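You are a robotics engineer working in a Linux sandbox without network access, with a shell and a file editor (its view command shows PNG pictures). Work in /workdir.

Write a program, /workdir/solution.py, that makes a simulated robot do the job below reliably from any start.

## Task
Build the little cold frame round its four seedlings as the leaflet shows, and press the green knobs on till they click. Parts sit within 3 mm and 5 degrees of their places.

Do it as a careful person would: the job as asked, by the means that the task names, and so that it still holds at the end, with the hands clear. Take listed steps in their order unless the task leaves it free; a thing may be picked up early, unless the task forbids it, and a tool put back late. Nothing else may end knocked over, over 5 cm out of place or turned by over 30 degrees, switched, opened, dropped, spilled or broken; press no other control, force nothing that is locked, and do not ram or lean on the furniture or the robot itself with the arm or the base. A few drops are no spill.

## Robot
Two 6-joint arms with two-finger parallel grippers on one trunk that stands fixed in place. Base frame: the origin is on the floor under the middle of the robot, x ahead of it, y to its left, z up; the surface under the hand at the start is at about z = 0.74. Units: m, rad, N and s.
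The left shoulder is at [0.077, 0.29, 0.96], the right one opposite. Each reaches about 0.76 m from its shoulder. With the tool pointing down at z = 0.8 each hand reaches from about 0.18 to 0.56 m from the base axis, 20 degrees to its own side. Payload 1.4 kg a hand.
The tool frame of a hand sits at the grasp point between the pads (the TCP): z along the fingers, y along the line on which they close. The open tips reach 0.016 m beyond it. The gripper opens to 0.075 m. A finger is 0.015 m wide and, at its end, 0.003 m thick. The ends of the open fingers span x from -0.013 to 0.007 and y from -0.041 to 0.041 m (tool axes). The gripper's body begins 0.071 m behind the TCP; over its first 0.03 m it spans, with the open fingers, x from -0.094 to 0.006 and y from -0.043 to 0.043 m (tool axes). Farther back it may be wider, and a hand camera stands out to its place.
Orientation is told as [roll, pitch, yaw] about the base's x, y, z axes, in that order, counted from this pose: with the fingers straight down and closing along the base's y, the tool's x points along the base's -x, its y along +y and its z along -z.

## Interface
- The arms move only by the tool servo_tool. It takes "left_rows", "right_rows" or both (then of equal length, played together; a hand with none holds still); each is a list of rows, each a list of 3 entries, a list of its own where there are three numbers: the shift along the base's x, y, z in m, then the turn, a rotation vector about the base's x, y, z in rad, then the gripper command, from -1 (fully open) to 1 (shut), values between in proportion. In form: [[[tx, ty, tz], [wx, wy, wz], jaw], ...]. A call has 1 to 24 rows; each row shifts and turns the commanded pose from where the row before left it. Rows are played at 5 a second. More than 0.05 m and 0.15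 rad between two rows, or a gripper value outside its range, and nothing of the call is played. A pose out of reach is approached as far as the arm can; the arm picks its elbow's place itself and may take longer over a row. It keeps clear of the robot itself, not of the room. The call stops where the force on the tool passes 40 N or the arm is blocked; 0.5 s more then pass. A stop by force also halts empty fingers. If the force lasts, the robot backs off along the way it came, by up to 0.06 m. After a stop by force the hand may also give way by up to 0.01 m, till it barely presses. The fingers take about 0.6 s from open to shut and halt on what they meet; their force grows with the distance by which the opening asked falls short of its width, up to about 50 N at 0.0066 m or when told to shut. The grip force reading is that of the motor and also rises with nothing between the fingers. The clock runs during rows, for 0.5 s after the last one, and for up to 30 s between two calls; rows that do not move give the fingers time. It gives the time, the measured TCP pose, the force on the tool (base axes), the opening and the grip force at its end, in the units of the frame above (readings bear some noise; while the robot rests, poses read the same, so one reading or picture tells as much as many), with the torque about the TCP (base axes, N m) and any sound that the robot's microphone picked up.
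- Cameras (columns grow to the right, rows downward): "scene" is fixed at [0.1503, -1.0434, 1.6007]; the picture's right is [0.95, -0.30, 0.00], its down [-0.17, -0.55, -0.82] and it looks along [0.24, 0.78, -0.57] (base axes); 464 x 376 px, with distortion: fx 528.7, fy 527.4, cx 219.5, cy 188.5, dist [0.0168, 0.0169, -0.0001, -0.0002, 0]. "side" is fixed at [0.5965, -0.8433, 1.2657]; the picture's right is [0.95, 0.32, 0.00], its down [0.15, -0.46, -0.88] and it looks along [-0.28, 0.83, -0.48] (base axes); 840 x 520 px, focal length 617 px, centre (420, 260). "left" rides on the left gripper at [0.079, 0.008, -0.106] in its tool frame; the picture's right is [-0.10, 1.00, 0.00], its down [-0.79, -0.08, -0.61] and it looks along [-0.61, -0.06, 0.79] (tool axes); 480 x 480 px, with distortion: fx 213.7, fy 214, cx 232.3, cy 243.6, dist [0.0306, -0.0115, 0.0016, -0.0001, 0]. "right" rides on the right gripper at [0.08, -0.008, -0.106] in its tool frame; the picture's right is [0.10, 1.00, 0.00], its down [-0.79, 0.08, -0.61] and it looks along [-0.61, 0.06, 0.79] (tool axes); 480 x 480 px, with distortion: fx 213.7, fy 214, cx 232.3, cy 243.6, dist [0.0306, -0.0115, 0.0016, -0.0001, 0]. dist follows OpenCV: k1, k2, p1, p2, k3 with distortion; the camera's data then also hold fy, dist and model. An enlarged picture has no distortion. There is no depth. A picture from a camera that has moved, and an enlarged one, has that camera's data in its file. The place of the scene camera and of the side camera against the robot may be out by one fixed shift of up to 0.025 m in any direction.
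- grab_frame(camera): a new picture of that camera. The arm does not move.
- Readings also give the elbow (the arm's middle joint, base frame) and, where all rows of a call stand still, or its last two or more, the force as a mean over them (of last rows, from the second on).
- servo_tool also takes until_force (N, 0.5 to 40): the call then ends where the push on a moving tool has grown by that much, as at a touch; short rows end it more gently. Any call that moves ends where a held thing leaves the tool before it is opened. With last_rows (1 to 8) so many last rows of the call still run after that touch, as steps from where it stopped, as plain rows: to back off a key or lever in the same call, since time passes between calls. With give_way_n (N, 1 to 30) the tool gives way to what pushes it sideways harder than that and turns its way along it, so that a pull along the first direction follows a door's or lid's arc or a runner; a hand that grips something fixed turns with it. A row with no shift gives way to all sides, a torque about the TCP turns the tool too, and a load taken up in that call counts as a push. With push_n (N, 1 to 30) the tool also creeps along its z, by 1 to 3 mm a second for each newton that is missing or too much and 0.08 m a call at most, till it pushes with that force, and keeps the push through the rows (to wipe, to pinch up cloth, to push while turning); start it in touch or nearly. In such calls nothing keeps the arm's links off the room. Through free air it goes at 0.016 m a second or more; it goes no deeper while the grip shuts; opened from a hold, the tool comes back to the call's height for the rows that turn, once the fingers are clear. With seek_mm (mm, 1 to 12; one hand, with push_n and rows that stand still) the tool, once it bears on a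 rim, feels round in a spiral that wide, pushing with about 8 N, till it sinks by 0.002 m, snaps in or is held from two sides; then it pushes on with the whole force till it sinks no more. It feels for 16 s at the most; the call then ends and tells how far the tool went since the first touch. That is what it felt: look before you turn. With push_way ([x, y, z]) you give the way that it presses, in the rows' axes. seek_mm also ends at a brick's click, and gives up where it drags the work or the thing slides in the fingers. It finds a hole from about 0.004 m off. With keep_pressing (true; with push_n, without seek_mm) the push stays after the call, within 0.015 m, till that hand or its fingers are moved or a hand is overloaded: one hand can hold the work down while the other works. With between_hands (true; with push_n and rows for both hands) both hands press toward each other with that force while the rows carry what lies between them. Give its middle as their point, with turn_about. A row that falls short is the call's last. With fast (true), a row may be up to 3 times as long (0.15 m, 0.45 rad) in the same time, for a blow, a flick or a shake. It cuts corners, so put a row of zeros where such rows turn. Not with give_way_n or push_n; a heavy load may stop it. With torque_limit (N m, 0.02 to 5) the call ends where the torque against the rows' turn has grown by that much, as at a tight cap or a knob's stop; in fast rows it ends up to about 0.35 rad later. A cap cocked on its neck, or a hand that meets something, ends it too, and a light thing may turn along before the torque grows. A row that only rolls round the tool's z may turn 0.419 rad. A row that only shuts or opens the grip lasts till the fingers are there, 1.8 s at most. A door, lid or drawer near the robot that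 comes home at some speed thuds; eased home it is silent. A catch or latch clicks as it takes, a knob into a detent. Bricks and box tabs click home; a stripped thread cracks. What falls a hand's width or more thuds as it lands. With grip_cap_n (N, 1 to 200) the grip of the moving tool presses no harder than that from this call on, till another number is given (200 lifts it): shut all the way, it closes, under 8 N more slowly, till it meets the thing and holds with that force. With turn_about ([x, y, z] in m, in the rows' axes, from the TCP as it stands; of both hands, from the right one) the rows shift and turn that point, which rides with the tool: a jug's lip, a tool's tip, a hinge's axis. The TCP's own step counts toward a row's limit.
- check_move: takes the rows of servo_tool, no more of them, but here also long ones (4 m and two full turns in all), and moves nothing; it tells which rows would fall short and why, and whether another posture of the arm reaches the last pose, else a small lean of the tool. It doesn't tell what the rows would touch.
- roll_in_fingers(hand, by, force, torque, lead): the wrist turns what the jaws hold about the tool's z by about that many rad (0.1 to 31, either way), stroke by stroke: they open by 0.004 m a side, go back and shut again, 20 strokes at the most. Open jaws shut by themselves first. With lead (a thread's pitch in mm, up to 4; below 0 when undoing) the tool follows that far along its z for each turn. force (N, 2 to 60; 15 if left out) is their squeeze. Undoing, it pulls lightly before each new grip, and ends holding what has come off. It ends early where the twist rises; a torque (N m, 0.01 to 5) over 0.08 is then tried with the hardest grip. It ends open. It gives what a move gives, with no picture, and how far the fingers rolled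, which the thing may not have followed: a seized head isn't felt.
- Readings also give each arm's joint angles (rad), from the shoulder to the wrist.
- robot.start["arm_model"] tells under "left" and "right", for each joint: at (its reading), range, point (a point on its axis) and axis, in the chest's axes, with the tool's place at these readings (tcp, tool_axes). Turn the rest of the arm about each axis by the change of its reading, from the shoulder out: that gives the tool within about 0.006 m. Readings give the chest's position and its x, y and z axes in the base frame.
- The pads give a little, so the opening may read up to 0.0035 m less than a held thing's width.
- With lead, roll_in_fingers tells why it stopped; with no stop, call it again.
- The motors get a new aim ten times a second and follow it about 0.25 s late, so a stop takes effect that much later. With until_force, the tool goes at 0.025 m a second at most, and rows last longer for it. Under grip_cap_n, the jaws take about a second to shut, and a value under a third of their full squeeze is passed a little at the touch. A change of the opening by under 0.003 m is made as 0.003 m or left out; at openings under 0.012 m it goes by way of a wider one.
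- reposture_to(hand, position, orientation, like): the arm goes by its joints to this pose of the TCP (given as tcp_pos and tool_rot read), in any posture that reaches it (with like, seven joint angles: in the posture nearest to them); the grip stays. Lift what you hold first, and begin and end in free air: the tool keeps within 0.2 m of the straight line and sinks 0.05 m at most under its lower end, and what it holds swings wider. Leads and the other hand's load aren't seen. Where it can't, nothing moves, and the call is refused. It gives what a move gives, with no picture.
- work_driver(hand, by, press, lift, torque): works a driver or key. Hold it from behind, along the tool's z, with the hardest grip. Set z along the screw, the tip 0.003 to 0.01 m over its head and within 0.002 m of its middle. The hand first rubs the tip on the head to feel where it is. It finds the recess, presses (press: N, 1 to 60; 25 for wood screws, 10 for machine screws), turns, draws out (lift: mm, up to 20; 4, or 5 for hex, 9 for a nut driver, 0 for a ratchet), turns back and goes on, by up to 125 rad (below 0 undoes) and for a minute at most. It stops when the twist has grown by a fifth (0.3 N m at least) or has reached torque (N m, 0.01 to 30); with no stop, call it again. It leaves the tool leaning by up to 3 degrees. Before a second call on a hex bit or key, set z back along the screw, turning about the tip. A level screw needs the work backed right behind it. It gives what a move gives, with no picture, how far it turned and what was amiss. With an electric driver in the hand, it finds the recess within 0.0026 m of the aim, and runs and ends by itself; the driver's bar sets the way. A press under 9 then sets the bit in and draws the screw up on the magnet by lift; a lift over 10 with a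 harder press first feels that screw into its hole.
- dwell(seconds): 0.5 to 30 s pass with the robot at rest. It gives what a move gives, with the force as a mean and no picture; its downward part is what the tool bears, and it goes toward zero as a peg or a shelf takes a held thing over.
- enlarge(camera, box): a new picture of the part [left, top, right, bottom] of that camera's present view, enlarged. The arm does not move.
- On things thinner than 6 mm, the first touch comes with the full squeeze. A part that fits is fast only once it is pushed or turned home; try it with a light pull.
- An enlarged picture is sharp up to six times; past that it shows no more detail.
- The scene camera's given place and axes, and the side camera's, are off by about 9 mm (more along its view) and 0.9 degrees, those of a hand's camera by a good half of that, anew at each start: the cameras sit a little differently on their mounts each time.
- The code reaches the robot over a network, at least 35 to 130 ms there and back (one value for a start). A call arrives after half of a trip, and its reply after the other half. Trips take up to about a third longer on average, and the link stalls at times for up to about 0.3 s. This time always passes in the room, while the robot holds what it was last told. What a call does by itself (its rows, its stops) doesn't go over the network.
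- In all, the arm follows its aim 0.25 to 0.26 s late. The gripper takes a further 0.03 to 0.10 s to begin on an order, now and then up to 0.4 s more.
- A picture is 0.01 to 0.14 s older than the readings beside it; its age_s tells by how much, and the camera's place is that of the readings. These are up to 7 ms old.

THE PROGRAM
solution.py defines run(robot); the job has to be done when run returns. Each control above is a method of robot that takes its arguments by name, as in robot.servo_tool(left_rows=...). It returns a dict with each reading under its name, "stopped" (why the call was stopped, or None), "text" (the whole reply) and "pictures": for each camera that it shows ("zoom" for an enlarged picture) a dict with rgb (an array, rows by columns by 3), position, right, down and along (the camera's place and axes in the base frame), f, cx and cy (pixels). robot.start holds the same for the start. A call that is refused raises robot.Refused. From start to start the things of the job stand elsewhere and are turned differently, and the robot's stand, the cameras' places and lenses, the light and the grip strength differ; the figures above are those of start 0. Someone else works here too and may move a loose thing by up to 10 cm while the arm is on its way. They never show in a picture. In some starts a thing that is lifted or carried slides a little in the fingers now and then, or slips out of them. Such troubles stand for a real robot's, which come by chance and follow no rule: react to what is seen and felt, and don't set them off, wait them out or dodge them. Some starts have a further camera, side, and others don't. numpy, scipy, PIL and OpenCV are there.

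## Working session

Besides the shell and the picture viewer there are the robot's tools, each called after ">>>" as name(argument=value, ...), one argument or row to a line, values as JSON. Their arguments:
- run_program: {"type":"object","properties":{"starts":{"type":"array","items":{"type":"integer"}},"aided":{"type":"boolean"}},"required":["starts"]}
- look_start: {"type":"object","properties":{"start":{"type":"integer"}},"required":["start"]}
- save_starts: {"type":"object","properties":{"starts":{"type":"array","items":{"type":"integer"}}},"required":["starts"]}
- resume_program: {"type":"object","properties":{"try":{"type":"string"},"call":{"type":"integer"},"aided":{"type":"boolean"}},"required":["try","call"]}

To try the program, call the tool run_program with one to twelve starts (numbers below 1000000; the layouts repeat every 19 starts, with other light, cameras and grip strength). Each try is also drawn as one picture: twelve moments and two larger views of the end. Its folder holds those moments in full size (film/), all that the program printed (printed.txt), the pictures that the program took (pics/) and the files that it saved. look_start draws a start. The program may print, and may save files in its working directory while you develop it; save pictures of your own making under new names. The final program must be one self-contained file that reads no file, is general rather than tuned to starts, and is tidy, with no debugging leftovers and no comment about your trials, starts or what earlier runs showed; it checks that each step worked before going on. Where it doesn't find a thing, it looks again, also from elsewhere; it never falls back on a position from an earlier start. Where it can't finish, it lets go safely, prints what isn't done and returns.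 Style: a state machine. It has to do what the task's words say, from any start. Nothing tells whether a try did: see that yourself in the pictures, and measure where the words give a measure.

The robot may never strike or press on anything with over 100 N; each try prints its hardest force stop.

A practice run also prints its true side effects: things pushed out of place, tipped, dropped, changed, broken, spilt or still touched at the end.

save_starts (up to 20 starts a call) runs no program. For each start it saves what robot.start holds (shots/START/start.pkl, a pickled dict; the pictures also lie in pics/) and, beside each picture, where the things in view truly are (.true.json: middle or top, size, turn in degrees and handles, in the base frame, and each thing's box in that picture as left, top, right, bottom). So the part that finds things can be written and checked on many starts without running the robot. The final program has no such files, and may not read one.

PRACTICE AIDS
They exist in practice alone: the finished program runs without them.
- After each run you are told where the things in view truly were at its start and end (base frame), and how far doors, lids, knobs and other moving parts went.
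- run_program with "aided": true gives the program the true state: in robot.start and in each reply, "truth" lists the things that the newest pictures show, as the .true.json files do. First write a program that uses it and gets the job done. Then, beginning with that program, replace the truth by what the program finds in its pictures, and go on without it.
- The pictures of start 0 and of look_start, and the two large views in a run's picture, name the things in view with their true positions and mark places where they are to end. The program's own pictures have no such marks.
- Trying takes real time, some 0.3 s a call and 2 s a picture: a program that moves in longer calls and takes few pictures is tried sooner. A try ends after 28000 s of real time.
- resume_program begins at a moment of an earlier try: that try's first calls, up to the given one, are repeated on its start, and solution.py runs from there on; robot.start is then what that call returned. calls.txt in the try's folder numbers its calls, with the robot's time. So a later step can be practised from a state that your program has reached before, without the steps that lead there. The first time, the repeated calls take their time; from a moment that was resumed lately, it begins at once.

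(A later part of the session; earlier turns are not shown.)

```bash
cd /workdir/src; wc -l *.py; cat f_plan.py
```

```text
    91 a_geometry.py
   303 b_shapes.py
   278 c_vision.py
   335 d_arm.py
   390 e_bench.py
   398 f_plan.py
   465 g_job.py
  2260 total
from e_bench import *

# ----------------------------------------------------------------------------
# How each kind of part is held, where it goes, and which grasp suits a move.
# ----------------------------------------------------------------------------

class Handling:
    """How a kind of part is held and put in; given in millimetres, degrees and newtons.

    styles: (height on the part, offset along it, lean of the hand, depth toward the finger tips, cost).
    Each style is tried from a number of bearings. entry: how far above its seat the part first meets it.
    care: the share of the usual room that the hand leaves round the part and other things.
    """

    def __init__(self, kind, width, styles, bearings, lift, hover=0, entry=0, home=3.5, squeeze=200, care=1.0, floor=-100, posts=()):
        height, along, tilt, depth, costs = np.array(styles, float).T
        grasps = shift(along * MM, 0, height * MM) @ turn('y', -tilt * DEG) @ DOWN @ shift(2 * MM, 0, -depth * MM)
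        sunk = floor * MM - carry(grasps, FINGER.skin)[..., 2].min(1)
        grasps = shift(z=sunk.clip(0, None)) @ grasps
        around = [Thing(kind, shift(z=1.0))] + [Thing('post', shift(x * MM, 0, 1.0)) for x in posts]
        free = clearance([Thing('palm', shift(z=1.0) @ grasps, shape=PALM)], around) > 6 * MM
        free &= clearance([Thing('finger', shift(z=1.0) @ grasps, shape=FINGER)], around[1:]) > 3 * MM
        self.grasps = turn('z', np.arange(bearings) * 2 * np.pi / bearings) @ grasps[free, None]
        self.costs = (costs + (abs(tilt - 15) / 35) ** 2)[free, None]
        self.width, self.lift, self.hover, self.entry, self.home = np.array([width, lift, hover, entry, home]) * MM
        self.squeeze, self.care, self.opening = squeeze, care, (width + 4 + 12 * care) * MM
        self.turns = range(0, bearings, max(1, round(SHAPES[kind].symmetry / (2 * np.pi) * bearings)))


def styles(heights, offsets, tilts, depths, price=0.0):
    """Every combination; the first height, offset and depth are the best ones."""
    return [(h, a, t, d, 0.3 * (h != heights[0]) + price * abs(a) + 1.0 * (d != depths[0]))
            for h, a, t, d in itertools.product(heights, offsets, tilts, depths)]


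TILTS = (-15, 0, 10, 20, 30, 40, 50, 60)
HANDLING = {
    'base': Handling('base', 21, styles([-6], [-42, 42], TILTS, [13]), 2, lift=40, floor=-8),
    'pot': Handling('pot', 46, styles([42], [0], TILTS[1:], [2]) + [(43, -short, 64, 11, 1 + short / 3) for short in (0, 4, 7, 10)], 24,
                    lift=60, hover=80, entry=WELL_DEPTH, squeeze=10),
    'post': Handling('post', 22, styles([76, 58], [0], TILTS, [0]), 4, lift=55, hover=60, entry=TENON),
    'short pane': Handling('short pane', 4, styles([82, 64], [0, -20, 20, 35], TILTS, [0], 0.015), 2,
                           lift=35, hover=125, entry=POST_HEIGHT, posts=(-65, 65)),
    'long pane': Handling('long pane', 4, styles([82, 64], [0, -25, 25, -50, 50], TILTS, [0], 0.015), 2,
                          lift=35, hover=125, entry=POST_HEIGHT, posts=(-95, 95)),
    'frame': Handling('frame', 26, styles([5], [0, -15], TILTS, [13], 0.03), 2, lift=40, hover=40, entry=PEG_TOP - POST_HEIGHT, floor=1.5),
    'knob': Handling('knob', 22, styles([16], [0], TILTS[1:], [6]), 24, lift=70, hover=35, entry=11.5, home=5.5, floor=5),
    'lid': Handling('lid', 20, styles([25], [0], TILTS[1:], [3]), 24, lift=55, hover=40, entry=5.7, home=2.5, floor=8)}
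HANDLING['frame'].grasps = turn('z', 90 * DEG) @ HANDLING['frame'].grasps
POT_TILTS = (0, 15, 30, 45, 55, 60, 70, 83, 96, 110, 128, -20, -35, -50, -65, -83, -110)
FALLEN = {
    'pot': Handling('pot', 46, styles([42, 28], [0], POT_TILTS, [4, 10]), 24, lift=60, care=0.5),
    'post': Handling('post', 22, styles([58, 76, 30], [0], (0, 30, 58, 66, 74, 90, 115, -60, -90, -115), [9.5]), 4, lift=55, care=0.5),
    'knob': Handling('knob', 22, styles([16], [0], (0, 25, 50, 83, 110, 130, 148, -50, -83, -110), [10.5, 12.5]), 24, lift=70, care=0.5)}


def handling_at(kind, poses):
    return FALLEN[kind] if kind in FALLEN and np.min(lean(poses)) > LEANING else HANDLING[kind]


def seat_at(x, y, z, yaw=0):
    return shift(x * MM, y * MM, z * MM) @ turn('z', yaw * DEG)


# The leaflet's steps in their order, each with its seats on the base.
SEATS = {'pot': [seat_at(x, y, -WELL_DEPTH) for x, y in WELLS],
         'post': [seat_at(x, y, 0, 180 + 90 * k) for k, (x, y) in enumerate(CORNERS)],
         'short pane': [seat_at(x, 0, 0, 90) for x in (-95, 95)],
         'long pane': [seat_at(0, y, 0) for y in (-65, 65)],
         'frame': [seat_at(0, 0, POST_HEIGHT)],
         'knob': [seat_at(x, y, POST_HEIGHT + FRAME_HEIGHT) for x, y in CORNERS],
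         'lid': [seat_at(x, 0, POST_HEIGHT + LEDGE) for x in (-44.5, 44.5)]}


def rate(arm, tools, rise, opening, obstacles=None, care=1.0):
    """What it costs to bring the hand straight down to each of the tool poses; infinite where it can't be done."""
    costs, gap = np.full(tools.shape[:-2], np.inf), (3 * care - 2) * MM
    usable = (tools[..., 2, :3] @ HAND_CORNERS.T).min(-1) + tools[..., 2, 3] > TABLE + gap
    joints, slack = arm.posture(shift(z=np.array([0, rise / 2, rise + 0.005])) @ tools[usable][:, None])
    reached = slack.min(-1) > 0.05 * care - 0.02
    usable[usable] = reached
    costs[usable] = 0.08 / slack[reached].min(-1).clip(0.01, None)
    if obstacles is not None and reached.any():
        parts = arm.parts(joints[reached].reshape(-1, 6), opening)
        fingers, rest = [clearance(group, obstacles).reshape(-1, 3).min(1) for group in (parts[:2], parts[2:3] + parts[4:])]
        tight = ramp(fingers, 8 * MM, 0) + 2 * ramp(rest, 25 * MM, 0) + 3 * ((fingers < 1 * MM) | (rest < 5 * MM))
        costs[usable] += np.where((fingers > gap) & (rest > 5 * care * MM), tight, np.inf)
    return costs


class Seat(Node):
    """A place for a kind of part, on the table or in a holder.

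    The part comes down from hover and first meets the holder at entry; both are heights above the seat.
    """

    def __init__(self, kind, offset, holder, cost=0.0):
        super().__init__(offset, holder)
        handling, self.part, self.cost = HANDLING[kind], None, cost
        self.hover, self.entry = (handling.hover, handling.entry) if holder else (handling.lift, 0.0)
        if holder and holder.kind == 'pane rack':
            self.entry = (SLOT_TOP - SLOT_FLOOR) * MM


Move = collections.namedtuple('Move', 'arm thing grasp seat')
RELEASE_GAP = 3 * MM
RELAY, ASTRAY, OUT_OF_REACH = 9.0, 18.0, 40.0
WALLS = ('pot', 'post', 'short pane', 'long pane', 'frame')


def either_way(*sizes):
    return [0, *sizes, *np.negative(sizes)]


# Slides in a holder's own axes: millimetres along x and y, and degrees. A pane can't drag its rack along the slot,
# and it has play in it, so the rack may trail the hand.
TRAIL = np.array([0, 14, 2])
SLIDES = {'base': grid(either_way(14, 28, 42), either_way(14, 28, 42), either_way(9, 17, 25)),
          'pane rack': grid([0], either_way(14, 28, 42, 60, 80, 100), either_way(9, 17, 25, 34, 43, 52))}


def standing(pose):
    """The pose without the little lean that a part has in its holder."""
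    return upright(pose, pose[2, 3]) if lean(pose) < LEANING else pose


def pairing_costs(picks, places):
    """For each part and seat the cost of the best grasp for both, or of a relay between two grasps."""
    direct = (picks[..., None, :, :, :] + places).min((-1, -2, -3))
    apart = picks.min((-1, -2, -3)).clip(None, OUT_OF_REACH)[..., None] + places.min((-1, -2, -3)).clip(None, OUT_OF_REACH)
    return np.minimum(direct, apart + RELAY)


def cheapest_pairing(costs):
    """The least sum over the last two axes (parts and seats) when each part gets a seat of its own."""
    parts, seats = costs.shape[-2:]
    if parts > seats:
        return cheapest_pairing(np.swapaxes(costs, -1, -2))
    return np.min([costs[..., range(parts), order].sum(-1) for order in itertools.permutations(range(seats), parts)], axis=0)


class Planner(Bench):
    def __init__(self, robot):
        super().__init__(robot)
        self.seats, self.failures, self.shifts = {}, [], collections.Counter()
        self.ways_home = {}

    def lay_out_seats(self):
        self.seats = {kind: [Seat(kind, offset, self.base) for offset in offsets] for kind, offsets in SEATS.items()}

    def top_out(self, top):
        """Once the frame is on its seat, it holds the posts, and the knobs and lids go where it has their places."""
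        for seat in self.seats['post'] + self.seats['knob'] + self.seats['lid']:
            seat.offset, seat.parent = inverse(top.offset) @ seat.offset, top.part
            if seat.part:
                seat.part.offset, seat.part.parent = seat.offset, seat.parent

    def free_seats(self, kind):
        return [seat for seat in self.seats[kind] if seat.part is None]

    def unseat(self, thing):
        for seat in self.seats[thing.kind]:
            if seat.part is thing:
                seat.part = None

    def loose(self, *kinds):
        return [thing for kind in kinds for thing in self.all(kind) if all(seat.part is not thing for seat in self.seats[kind])]

    def fallen(self):
        return [thing for thing in self.loose(*FALLEN) if thing.leans()]

    def ready(self, *kinds):
        return [thing for thing in self.loose(*kinds) if thing not in self.fallen()]

    def fixtures(self, without):
        return [thing for thing in self.things if thing is not without] + [STAND]

    def walls(self):
        return [Thing(kind, seat.pose) for kind in WALLS for seat in self.seats[kind]]

    def lift(self, thing):
        """How far the thing has to be raised to be free."""
        handling = HANDLING[thing.kind]
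        return max(handling.lift, handling.hover * (thing.parent is self.base))

    def pick_costs(self, kind, poses, obstacles=None, lift=0.0):
        """Costs by arm, style and bearing, on the last three axes."""
        handling = handling_at(kind, poses)
        tools = poses[..., None, None, :, :] @ handling.grasps
        costs = [rate(arm, tools, max(lift, handling.lift), handling.opening, obstacles, handling.care) for arm in self.arms]
        return np.stack(costs, -3) + handling.costs

    def picks(self, thing):
        """The costs of picking the thing up now. An arm and a lean of the hand that have failed with it cost more."""
        costs = self.pick_costs(thing.kind, standing(thing.pose), self.fixtures(thing), self.lift(thing))
        tilts = lean(handling_at(thing.kind, thing.pose).grasps)
        for move in self.failures:
            costs[self.arms.index(move.arm)] += 1.5 * (move.thing is thing) * (abs(tilts - lean(move.grasp)) < 5 * DEG)
        return costs

    def place_costs(self, handling, poses, hover, obstacles=None):
        """Costs by arm, style and bearing, with the part turned the best of the ways that look alike."""
        tools = poses[..., None, None, :, :] @ handling.grasps
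        costs = np.stack([rate(arm, tools, hover, handling.width + 2 * RELEASE_GAP, obstacles) for arm in self.arms], -3)
        return np.min([np.roll(costs, k, -1) for k in handling.turns], axis=0)

    def seat_costs(self, handling, seats, obstacles=None):
        return self.place_costs(handling, np.array([seat.pose for seat in seats]), seats[0].hover, obstacles)

    def taken(self, seat, thing):
        others = [other for other in self.loose(*SEATS) if other is not thing]
        return clearance([Thing(thing.kind, shift(z=np.linspace(0, seat.hover, 4)) @ seat.pose)], others, table=False).min() < 1 * MM

    def move_of(self, thing, seat, costs):
        arm, style, bearing = np.unravel_index(costs.argmin(), costs.shape)
        return Move(self.arms[arm], thing, handling_at(thing.kind, thing.pose).grasps[style, bearing], seat)

    def table_stops(self, thing, rest=STANDING):
        """Free places on the table for the thing in this way of resting. Tight ones cost more."""
        yaws = (0, 90)[:1 + bool(thing.shape.symmetry)] if rest is STANDING else range(0, 360, 45)
        x, y, yaw = grid(np.arange(0.27, 0.6, 0.03), np.arange(-0.42, 0.48, 0.03), yaws).T
        poses = shift(x, y, TABLE) @ turn('z', yaw * DEG) @ rest
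        room = clearance([Thing(thing.kind, poses)], self.fixtures(thing), table=False) * self.on_table(poses) * self.on_table(shift(x, y))
        return [Seat(thing.kind, poses[k], None, 3 * ramp(room[k], 0.032, 0.015)) for k in np.argsort(-room)[:400] if room[k] > 0.015]

    def stops(self, thing):
        """Places where the thing can be stood on its way."""
        holes = [(seat.offset, self.base) for seat in self.free_seats(thing.kind)]
        if thing.kind == 'post':
            holes += [(seat_at(0, y, BOARD), rack) for rack in self.all('post rack') for y in POST_HOLES]
            holes = [(offset @ turn('z', k * 90 * DEG), holder) for offset, holder in holes for k in range(4)]
        elif 'pane' in thing.kind:
            holes += [(seat_at(0, y, SLOT_FLOOR), rack) for rack in self.all('pane rack') for y in PANE_SLOTS]
        else:
            return self.table_stops(thing)
        stops = [Seat(thing.kind, offset, holder) for offset, holder in holes]
        return [stop for stop in stops if not self.taken(stop, thing)]

    def plan_relay(self, thing, stops, places, coming=()):
        """A move to one of the stops from which the thing gets on at these costs, also once the coming things stand in the way."""
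        picks, handling = self.picks(thing), handling_at(thing.kind, thing.pose)
        if not stops or not np.isfinite(picks.min() + places.min()):
            return None
        poses, costs, hover = np.array([stop.pose for stop in stops]), np.array([stop.cost for stop in stops]), stops[0].hover

        def legs(chosen, obstacles):
            first = picks + self.place_costs(handling, poses[chosen], hover, obstacles)
            second = self.pick_costs(thing.kind, poses[chosen], obstacles and [*obstacles, *coming], hover) + places
            return first, first.min((1, 2, 3)) + second.min((1, 2, 3)) + costs[chosen]

        guesses = np.concatenate([legs(slice(start, start + 50), None)[1] for start in range(0, len(stops), 50)])
        order = np.argsort(guesses)[:np.isfinite(guesses).sum()]
        for start in range(0, min(len(order), 80), 16):
            likely = order[start:start + 16]
            first, totals = legs(likely, self.fixtures(thing))
            if np.isfinite(totals.min()):
                return self.move_of(thing, stops[likely[totals.argmin()]], first[totals.argmin()])
        return None

    def plan_parking(self, thing):
        """A move that stands the thing where it is easy to get at when its turn comes."""
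        places = self.seat_costs(HANDLING[thing.kind], self.free_seats(thing.kind) or self.seats[thing.kind]).clip(None, RELAY).mean(0)
        return self.plan_relay(thing, self.stops(thing), places, [] if thing.kind in WALLS else self.walls())

    def plan_righting(self):
        """A move that stands a fallen part up, or else lays it down so that it is nearer to being stood up."""
        for thing in self.fallen():
            if np.isfinite(self.picks(thing).min()):
                move = self.plan_parking(thing)
                places = self.seat_costs(FALLEN[thing.kind], self.stops(thing)).min(0)
                side_up = turn('z', np.round(np.arctan2(thing.pose[2, 1], -thing.pose[2, 0]) / (np.pi / 2)) * np.pi / 2)
                for rest in RESTS[thing.kind] @ side_up:
                    if not move and LEANING < lean(rest) < max(lean(thing.pose), np.pi / 2) + 10 * DEG:
                        move, places = self.plan_relay(thing, self.table_stops(thing, rest), places), np.zeros_like(places)
                if move and self.shifts[thing] < 6:
                    self.shifts[thing] += 1
                    return move
        return None

    def plan_freeing(self):
        """A move that sets aside a neighbour of a fallen part that no hand can get at."""
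        for thing in self.fallen():
            if not np.isfinite(self.picks(thing).min()):
                gaps = {other: clearance([thing], [other], table=False)[0] for other in self.all('pot') + self.ready('knob', 'lid', 'frame')}
                for other in sorted(gaps, key=gaps.get):
                    move = other is not thing and gaps[other] < 0.025 and self.shifts[other] < 2 and self.plan_parking(other)
                    if move:
                        self.shifts[other] += 2
                        return move
        return None

    def plan_clearing(self):
        """A move that sets aside a knob or a lid that the walls would shut off."""
        for thing in self.ready('knob', 'lid'):
            obstacles = [other for other in self.fixtures(thing) if other.kind not in WALLS] + self.walls()
            if self.free_seats('post') and not self.shifts[thing] and self.pick_costs(thing.kind, thing.pose, obstacles).min() > 2.2:
                move = self.plan_parking(thing)
                if move:
                    self.shifts[thing] += 1
                    return move
        return None

    def plan_press(self, seat):
        """A move that takes hold of a knob on its peg."""
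        costs = self.picks(seat.part)
        if not np.isfinite(costs.min()):
            raise Trouble('no grasp reaches the loose knob')
        return self.move_of(seat.part, seat, costs)

    def plan_move(self, kind):
        """The move that leaves the rest of the step easiest: near parts and hard seats go first, relays before all."""
        things, seats = self.ready(kind), self.free_seats(kind)
        if not things:
            raise Trouble(f'no grasp gets the fallen {kind} up', self.loose(kind)[0])
        staying = [other for other in self.fixtures(None) if other not in things]
        later = pairing_costs(self.pick_costs(kind, np.array([standing(thing.pose) for thing in things]), staying),
                              self.seat_costs(HANDLING[kind], seats, staying))
        options = []
        for (i, thing), (j, seat) in itertools.product(enumerate(things), enumerate(seats)):
            if not self.taken(seat, thing):
                rest = np.delete(np.delete(later, i, 0), j, 1)
                total = 0.7 * later[i, j] + (cheapest_pairing(rest) if rest.size else 0)
                options.append((total + 8 * thing.pose[0, 3] - 0.3 * later[:, j].min(), i, j))
        for _, i, j in sorted(options):
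            places = self.seat_costs(HANDLING[kind], [seats[j]], self.fixtures(things[i]))[0]
            costs = self.picks(things[i]) + places
            if costs.min() < RELAY:
                return self.move_of(things[i], seats[j], costs)
            move = self.plan_relay(things[i], self.stops(things[i]), places)
            if move:
                return move
        raise Trouble(f'no grasp gets a {kind} to its place', things[0])

    def home(self, holder):
        """Where the base or the rack would stand if it had not been slid."""
        return holder.pose @ self.ways_home.get(holder, np.eye(4))

    def stray(self, holder, poses):
        """How far the poses are from the holder's home, in place and in turn, as shares of how far it may be left."""
        offsets = inverse(self.home(holder)) @ poses
        return np.stack([norm(offsets[..., :2, 3]) / (45 * MM), abs(heading(offsets)) / (27 * DEG)])

    def slides(self, holder):
        """For each slide of the holder, none first: the poses that it gets to at the most and at the least, and the cost."""
        slides = SLIDES[holder.kind]
        x, y, yaw = np.stack([slides, slides - slides.clip(-TRAIL, TRAIL)], 1).T
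        poses = holder.pose @ turn('z', yaw * DEG / 2) @ shift(x * MM, y * MM) @ turn('z', yaw * DEG / 2)
        steps = step_between(holder.pose, poses[0])
        group = self.riders(holder)
        others = [other for other in self.things if other not in group]
        room = np.min([clearance([Thing(part.kind, stepped(holder.pose, share * steps) @ inverse(holder.pose) @ part.pose)
                                  for part in group], others, table=False) for share in (1 / 3, 2 / 3, 1)], axis=0)
        stray = self.stray(holder, poses).max(1)
        costs = 2 + (1.35 if holder is self.base else 0.8) * stray.sum(0) + 0.4 * (0.005 - room).clip(0, None) / MM
        costs += np.where(self.on_table(poses[0]) & (self.shifts[holder] < 7), 3 * bool(self.shifts[holder]), np.inf)
        costs[0] = 0
        return poses, costs + ASTRAY * (stray.max(0) > 1)

    def efforts(self, bases, racks):
        """What the posts, the panes and the frame would cost, for each pose of the base and each slide of the pane rack."""
        total = 0
        for kind in ('post', 'short pane', 'long pane', 'frame'):
            things, seats = self.ready(kind), self.free_seats(kind)
            if things and seats:
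                sources = [racks @ standing(thing.offset) if thing.parent in self.all('pane rack') else standing(thing.pose)[None, None]
                           for thing in things]
                picks = self.pick_costs(kind, np.stack(np.broadcast_arrays(*sources), 2))
                places = self.place_costs(HANDLING[kind], bases[:, None] @ [seat.offset for seat in seats], seats[0].hover)
                total = total + cheapest_pairing(np.array([pairing_costs(picks, place) for place in places]))
        return total.max(1)

    def plan_slide(self, kind):
        """A move that slides the empty base, or the rack by a pane: to bring parts and seats into easy reach, or back home."""
        rack, = self.all('pane rack')
        if len(self.riders(self.base)) == 1:
            holder, handles, (poses, costs), (racks, rack_costs) = self.base, [self.base], self.slides(self.base), self.slides(rack)
            costs += (self.efforts(poses[0], racks) + rack_costs).min(1)
        elif 'pane' in kind:
            holder, handles, (poses, costs) = rack, self.riders(rack)[1:], self.slides(rack)
            costs += self.efforts(self.base.pose[None], poses)[0]
        else:
            return None
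        picks = {handle: self.picks(handle) for handle in handles}
        for pose in poses[0, np.argsort(costs)[:(costs < costs[0]).sum()]]:
            grips = {handle: cost + self.pick_costs(handle.kind, pose @ inverse(holder.pose) @ standing(handle.pose))
                     for handle, cost in picks.items()}
            for handle in sorted(grips, key=lambda handle: grips[handle].min()):
                if np.isfinite(grips[handle].min()):
                    return self.move_of(handle, Node(pose), grips[handle])
        return self.plan_handle(rack, *handles) if holder is rack and len(handles) == 1 else None

    def plan_handle(self, rack, pane):
        """A move that puts the last pane into the nearest slot of a rack that is astray, to slide it back by."""
        stops = [stop for stop in self.stops(pane) if stop.parent is rack]
        nearest = min(stops, key=lambda stop: (self.home(rack) @ stop.offset)[0, 3])
        if self.stray(rack, rack.pose).max() > 1 and norm((nearest.pose - pane.pose)[:3, 3]) > 0.03:
            return self.plan_relay(pane, [nearest], np.zeros(1))
        return None
```

```bash
cd /workdir/dev; cat w8.py; cat w9.py; cat suffix.py; cat build.py; df -h /workdir | tail -1; ls ../runs | tail -30
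```

```text
from util import *
runs=[os.path.basename(d) for d in sorted(glob.glob('/workdir/runs/0[34]*')) if os.path.exists(d+'/snaps/0.pkl')]
out=[]
for run in runs:
    n=int(next(l for l in open(f'/workdir/runs/{run}/trace.txt') if 'STATE survey' in l).split()[0])
    j=load(f'/workdir/runs/{run}/snaps/{n}.pkl')[2]
    d=np.arange(-20,25.)*MM; u=unit(np.array([.692,.273]))
    c=j.pick_costs('pot',shift(.752+d*u[0],-.027+d*u[1],TABLE)).min((1,2,3))
    out.append(round(d[np.isfinite(c)].max()*1000))
print(out)
for k in (39,40,41,42):
    fr,th,vs,ot=loadfit('043_start91',k); h=vs[0].parent; q=solve(1,h.pose)[0]; fr[h]=Hand(h.pose,q[2]).doubt
    a=th[0].pose[:3,3]*1000; b=h.pose[:3,3]*1000; s=fit(fr,th,vs,ot)
    print(k,q[2].round(2),'pot',th[0].pose[:3,3]*1000-a,'hand',h.pose[:3,3]*1000-b,s)
from util import *
import re
for d in sorted(glob.glob('/workdir/runs/0[34]*')):
    run=os.path.basename(d)
    if not os.path.exists(d+'/fits'): continue
    L=open(d+'/trace.txt').read().split('\n'); on=False
    for i,l in enumerate(L):
        if 'STATE' in l: on='STATE grasp' in l and 'pot' in l and 'tilt 64' in l; n0=int(l.split()[0])
        if on and 'grip_cap' in l:
            k=[int(m.split()[3]) for m in L[:i] if ' fit ' in m][-1]
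            j=load(f'{d}/snaps/{n0}.pkl')[2]; side=j.move.arm.side
            fr,th,vs,ot=loadfit(run,k); h=vs[0].parent; q=solve(side,h.pose)[0]; fr[h]=Hand(h.pose,q[2]).doubt; s=fit(fr,th,vs,ot)
            def rel(tool,pot):
                u=unit(tool[:2,2]); v=(pot-tool)[:3,3]*1000; return np.array([v[:2]@u,u[0]*v[1]-u[1]*v[0],-v[2],180-lean(tool)/DEG])
            at=lambda m:np.array(eval(re.search(r'at (\[.*?\])',m).group(1)))
            prev=[m for m in L[:i] if ' rows ' in m][-1]
            nxt=[m for m in L[i:] if ' fit ' in m][0]
            print(run,'plan',rel(j.move.grasp,np.eye(4))[[0,2]],'real',rel(h.pose,th[0].pose),'elbow %.2f'%q[2],'grip moved',at(l)-at(prev),re.search(r'w \S+',l).group(0),nxt.split()[-1])


# ---- development harness ----
import os, pickle, time, sys, builtins, traceback, json
np.set_printoptions(precision=2, suppress=True, linewidth=190)
DEV = dict(n=0, k=0, clock=0.0, out=None, fits=[], job=None)


def trace(*a):
    if DEV['out']:
        print('%4d %6.1f' % (DEV['n'], DEV['clock']), *a, file=DEV['out'], flush=True)


class Recorder:
    def __init__(self, robot):
        self.r, self.start, self.Refused = robot, robot.start, robot.Refused

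    def __getattr__(self, name):
        def call(**kw):
            drop = DEV.get('drop')
            if drop and name == 'servo_tool' and drop[0].name + '_rows' in kw and drop[1] in [f.name for f in traceback.extract_stack()]:
                key, DEV['drop'] = drop[0].name + '_rows', None
                k = int(drop[2] * max(len(kw[key]) - 2, 0))
                rows = kw[key][:k] + [[r[0], r[1], 1 - 2 * (HANDLING[drop[0].held.kind].width + 0.012) / OPEN] for r in kw[key][k:k + 2]]
                self.r.servo_tool(**{key: rows})
                reply = self.r.servo_tool(**{key: [[[0, 0, 0], [0, 0, 0], rows[-1][2]]] * 2 + [[[0, 0, 0], [0, 0, 0], 1]] * 3})
                reply['stopped'] = 'test: the held thing left the tool'
                DEV['n'] += 1
            else:
                reply = getattr(self.r, name)(**kw)
            DEV['n'] += 1
            DEV['clock'] = reply.get('clock', DEV['clock'])
            if name != 'enlarge':
                h = 'left' if 'left_rows' in kw else 'right'
                odd = [l for l in reply['text'].split('\n') if not l.startswith(('left', 'right', 'chest', 'clock', 'truth', 'stopped', 'heard'))] + [(k, reply[k]) for k in reply if not k.startswith(('left', 'right', 'chest', 'clock', 'truth', 'stopped', 'text', 'pictures'))]
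                opts = {k: v for k, v in kw.items() if not k.endswith('rows')}
                if opts or reply['stopped'] or odd or DEV.get('all') or sys._getframe(3).f_code.co_name in ('grip', 'bear'):
                    trace('   ', h[0], len(kw.get(h + '_rows', [])), 'rows', opts, 'at', (np.array(reply[h + '_tcp_pos']) * 1000).round(1).tolist(), 'F', reply[h + '_wrist_force'],
                          'w %.1f' % (reply[h + '_width'] * 1000), 'g', reply[h + '_grasp_force'], (reply['stopped'] or '')[:75], odd or '')
            return reply
        return call


def overlay(view, things, others=(), scale=1):
    im = cv2.resize((view.rgb * (0.7 + 0.3 * view.clear[..., None])).astype(np.uint8), None, fx=scale, fy=scale, interpolation=cv2.INTER_CUBIC)
    for k, t in enumerate(things):
        e = visible_edges(t, view, [o for o in others if o.kind != t.kind or norm(o.pose[:3, 3] - t.pose[:3, 3]) > .012])
        if len(e):
            for p in view.project(carry(t.pose, e[:, :3]))[0]:
                cv2.circle(im, tuple(np.clip((p + .5) * scale * 8 - 4, -1e5, 1e5).astype(int)), 5, (255, 0, 255) if k == 0 else (0, 90, 255), -1, cv2.LINE_AA, 3)
    return im


class Saver(pickle.Pickler):
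    def persistent_id(self, o):
        if isinstance(o, Recorder): return ('robot',)
        if isinstance(o, Trouble): return ('trouble', str(o), getattr(o, 'thing', None))
        if isinstance(o, Shape):
            for k, s in [*SHAPES.items(), ('finger', FINGER), ('palm', PALM), ('unseen', UNSEEN.shape), ('stand', STAND.shape)]:
                if s is o: return ('shape', k)
        if isinstance(o, type) and o.__name__ in globals() and globals()[o.__name__] is o: return ('class', o.__name__)
        if isinstance(o, np.ndarray) and o.ndim == 2 and o.shape[1] == 6 and len(o) > 3000: return ('none',)
        if isinstance(o, np.ndarray) and o.ndim >= 2 and o.shape[:2] == (480, 480) and o.dtype == np.float32 and o.ndim == 3: return ('none',)
        if isinstance(o, dict) and 'leaf' in o and 'pale' in o: return ('none',)


class Loader(pickle.Unpickler):
    robot = None
    def persistent_load(self, p):
        if p[0] == 'robot': return self.robot
        if p[0] == 'trouble': return Trouble(p[1], p[2])
        if p[0] == 'shape': return {**SHAPES, 'finger': FINGER, 'palm': PALM, 'unseen': UNSEEN.shape, 'stand': STAND.shape}[p[1]]
        if p == ('class', 'Lost'): return lambda *a: Lost.__new__(Lost, *a)
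        if p[0] == 'class': return globals()[p[1]]


def load(path, robot=None):
    l = Loader(open(path, 'rb')); l.robot = robot
    return l.load()


def instrument():
    global fit
    plain = fit
    def logged(freedoms, things, views, others=(), **kw):
        who = sys._getframe(1).f_code.co_name
        k = 1
        while who in ('observe', 'match', '<listcomp>'): k += 1; who = sys._getframe(k).f_code.co_name
        quiet = who in ('sight_base', 'spot', 'sight_fingers', 'best_fit', '<lambda>')
        before = [n.offset for n in freedoms]
        if not quiet:
            DEV['k'] += 1
            with open('fits/%04d.pkl' % DEV['k'], 'wb') as f: Saver(f).dump((freedoms, things, views, list(others)))
        shares = plain(freedoms, things, views, others, **kw)
        if not quiet:
            moved = ['%s %.1f/%.1f' % (getattr(n, 'kind', 'hand')[:5], norm(untwist(inverse(b) @ n.offset)[:3]) * 1000, norm(untwist(inverse(b) @ n.offset)[3:]) / DEG) for n, b in zip(freedoms, before)]
            trace('  fit', DEV['k'], who, things[0].kind, shares, *moved)
            cv2.imwrite('fits/%04d.jpg' % DEV['k'], np.hstack([overlay(v, things, others) for v in views[:3]])[..., ::-1])
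        return shares
    fit = logged
    global best_fit
    plain_best = best_fit
    def logged_best(node, starts, freedoms, things, views, others, *a):
        k = 1
        while (who := sys._getframe(k).f_code.co_name) in ('observe', 'match'): k += 1
        before = inverse(views[0].pose) @ things[0].pose
        if who == 'examine':
            DEV['k'] += 1
            with open('fits/%04d.pkl' % DEV['k'], 'wb') as f: Saver(f).dump((freedoms, things, views, list(others)))
        shares = plain_best(node, starts, freedoms, things, views, others, *a)
        d = untwist(inverse(before) @ inverse(views[0].pose) @ things[0].pose)
        if who in ('examine', 'find_again') or norm(d[:3]) > .003 or norm(d[3:]) > .05:
            if who != 'examine': DEV['k'] += 1
            trace('  JUMP', DEV['k'], who, things[0].kind, shares, '%.1f/%.1f' % (norm(d[:3]) * 1000, norm(d[3:]) / DEG), things[0].pose[:3, 3] * 1000, things[0].pose[:3, 2])
            cv2.imwrite('fits/%04d.jpg' % DEV['k'], np.hstack([overlay(v, things, others) for v in views[:3]])[..., ::-1])
        return shares
    best_fit = logged_best
    def wrap(name):
        method = getattr(Job, name)
        def state(self):
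            m = self.move
            trace('STATE', name, *([m.arm.name, m.thing.kind, m.thing.pose[:3, 3] * 1000, 'to', (m.seat.pose[:3, 3] * 1000).round(), 'tilt %.0f' % (180 - lean(m.grasp) / DEG)] if name == 'grasp' else []))
            with open('snaps/%d.pkl' % DEV['n'], 'wb') as f: Saver(f).dump((name, DEV['n'], self))
            if name == 'choose' and self.seats and any(k in STOP_AFTER and not self.free_seats(k) and self.unchecked[0][-1] != k for k in self.seats): return None
            if name == 'carry' and m.seat in self.seats[m.thing.kind]:
                n = len(self.seats[m.thing.kind]) - len(self.free_seats(m.thing.kind))
                rng = np.random.default_rng()
                if n in DROPS.get(m.thing.kind, []):
                    DROPS[m.thing.kind].remove(n)
                    DEV['drop'] = (m.arm, 'travel' if rng.random() < .8 else 'align', rng.random())
            try: return method(self)
            except Trouble as t:
                trace('TROUBLE', t); print(DEV['n'], name, 'trouble:', t); raise
        state.__name__ = name
        setattr(Job, name, state)
    for name in STATES:
        if hasattr(Job, name): wrap(name)
    def after(name, note):
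        method = getattr(Job, name)
        def noted(self, *a, **k):
            r = method(self, *a, **k); note(self, r, *a); return r
        setattr(Job, name, noted)
    def note_measure(self, r, *a):
        t = self.move.thing; e = step_between(self.goal.pose, t.pose)
        trace('      off', e[:3] * 1000, e[3:] / DEG, 'miss %.1f' % (level_miss(t, self.goal.pose) * 1000))
    after('measure', note_measure)
    glide = Arm.glide
    def noted_glide(self, steps, **k):
        a = self.frames(self.joints)[3]; r = glide(self, steps, **k)
        with open('glides.txt', 'a') as f: print(DEV['n'], self.side, int(bool(r)), *np.round(np.array(steps)[-1] * 1000, 2), *np.round(step_between(a, self.frames(self.joints)[3]) * 1000, 2), file=f)
        return r
    Arm.glide = noted_glide
    def note_cal(self, r, sightings, tips):
        trace('  calibrate', r.round(1), self.base.pose[:2, 3] * 1000)
        pickle.dump(([(a.name, q, s) for a, q, s in sightings], {a.name: t for a, t in tips.items()}, {a.name: a.given_mount for a in self.arms}), open('cal.pkl', 'wb'))
    after('calibrate', note_cal)
    seek = Job.seek
    def noted_seek(self, thing, views, others):
        with open('fits/seek%d.pkl' % DEV['n'], 'wb') as f: Saver(f).dump((self, thing, views, others))
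        r = seek(self, thing, views, others)
        trace('  seek', thing.kind, r, thing.pose[:3, 3] * 1000, 'lean %.0f' % (lean(thing.pose) / DEG), bool(thing.parent)); return r
    Job.seek = noted_seek
    take = Spots.take_best
    def noted_take(self, *a):
        r = take(self, *a); trace('  green', r[0] * 1000, '%.2f' % r[1]); return r
    Spots.take_best = noted_take
    after('spot', lambda self, r, kind, *a: trace('  spot', kind, [(t.pose[:2, 3] * 1000).round().tolist() for t in self.all(kind)]))


STATES = 'wake survey choose grasp slide carry insert press release verify recover relocate inspect give_up finish'.split()
STOP_AFTER, RESUME, AT, DROPS = [], None, None, {}


def run(robot):
    os.makedirs('fits', exist_ok=True); os.makedirs('snaps', exist_ok=True)
    DEV['out'] = open('trace.txt', 'w'); t0 = time.time()
    instrument()
    robot = Recorder(robot)
    if RESUME:
        name, DEV['n'], job = load(RESUME, robot)
        for arm in job.arms:
            if not hasattr(arm, 'first_joints'): arm.errors[GIVE] -= USUAL_GIVE; arm.first_joints = None
            errors, arm.errors = arm.errors, 0 * arm.errors
            arm.postures = arm.sample_postures(); arm.errors = errors
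        for k, v in dict(origin=None, anchor=None, troubles=[], surveys=1, surveyed=True, unpressed=[], failures=[], shifts=collections.Counter(), grooves=collections.defaultdict(float), lost=[], clicked={s for s in job.seats.get('knob', []) if s.part}, ways_home={}, table=None, unchecked=[u for u in [['pot'], ['pot', 'post'], ['lid']] if not job.seats or job.free_seats(u[-1])]).items():
            job.__dict__.setdefault(k, v)
        for a in job.arms: a.__dict__.setdefault('heard', ''); a.hand.__dict__.setdefault('doubt', Hand(a.hand.pose, a.joints[2]).doubt)
        if job.table is None and job.all('leaflet'): job.outline_table()
        job.wake = getattr(job, AT or name)
    else:
        job = Job(robot)
    DEV['job'] = job
    try:
        job.run()
    except Exception:
        traceback.print_exc(file=sys.stdout, limit=-4)
    print('done', {k: sum(s.part is not None for s in v) for k, v in job.seats.items()}, 'real %.0f cpu %.0f' % (time.time() - t0, time.process_time()))
import glob,re,sys
src=''.join(re.sub(r'^from [a-z]_\w+ import \*\n','\n',open(f).read()) for f in sorted(glob.glob('/workdir/src/[a-z]_*.py')))
for extra in sys.argv[1:]: src+=(extra+'\n') if '=' in extra else open(f'/workdir/dev/{extra}.py').read()
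open('/workdir/solution.py','w').write(src); compile(src,'solution.py','exec'); print(src.count('\n'),'lines')
/dev/vda        252G   46G   36G  56% /
039_start75
039_start76
039_start77
039_start78
039_start79
039_start80
039_start81
039_start82
039_start83
039_start89
040_start75
041_start75
042_start75
043_start84
043_start85
043_start86
043_start87
043_start88
043_start90
043_start91
043_start92
043_start93
043_start94
043_start95
043_start96
044_start91
045_start91
046_start91
047_start91
048_start91
```

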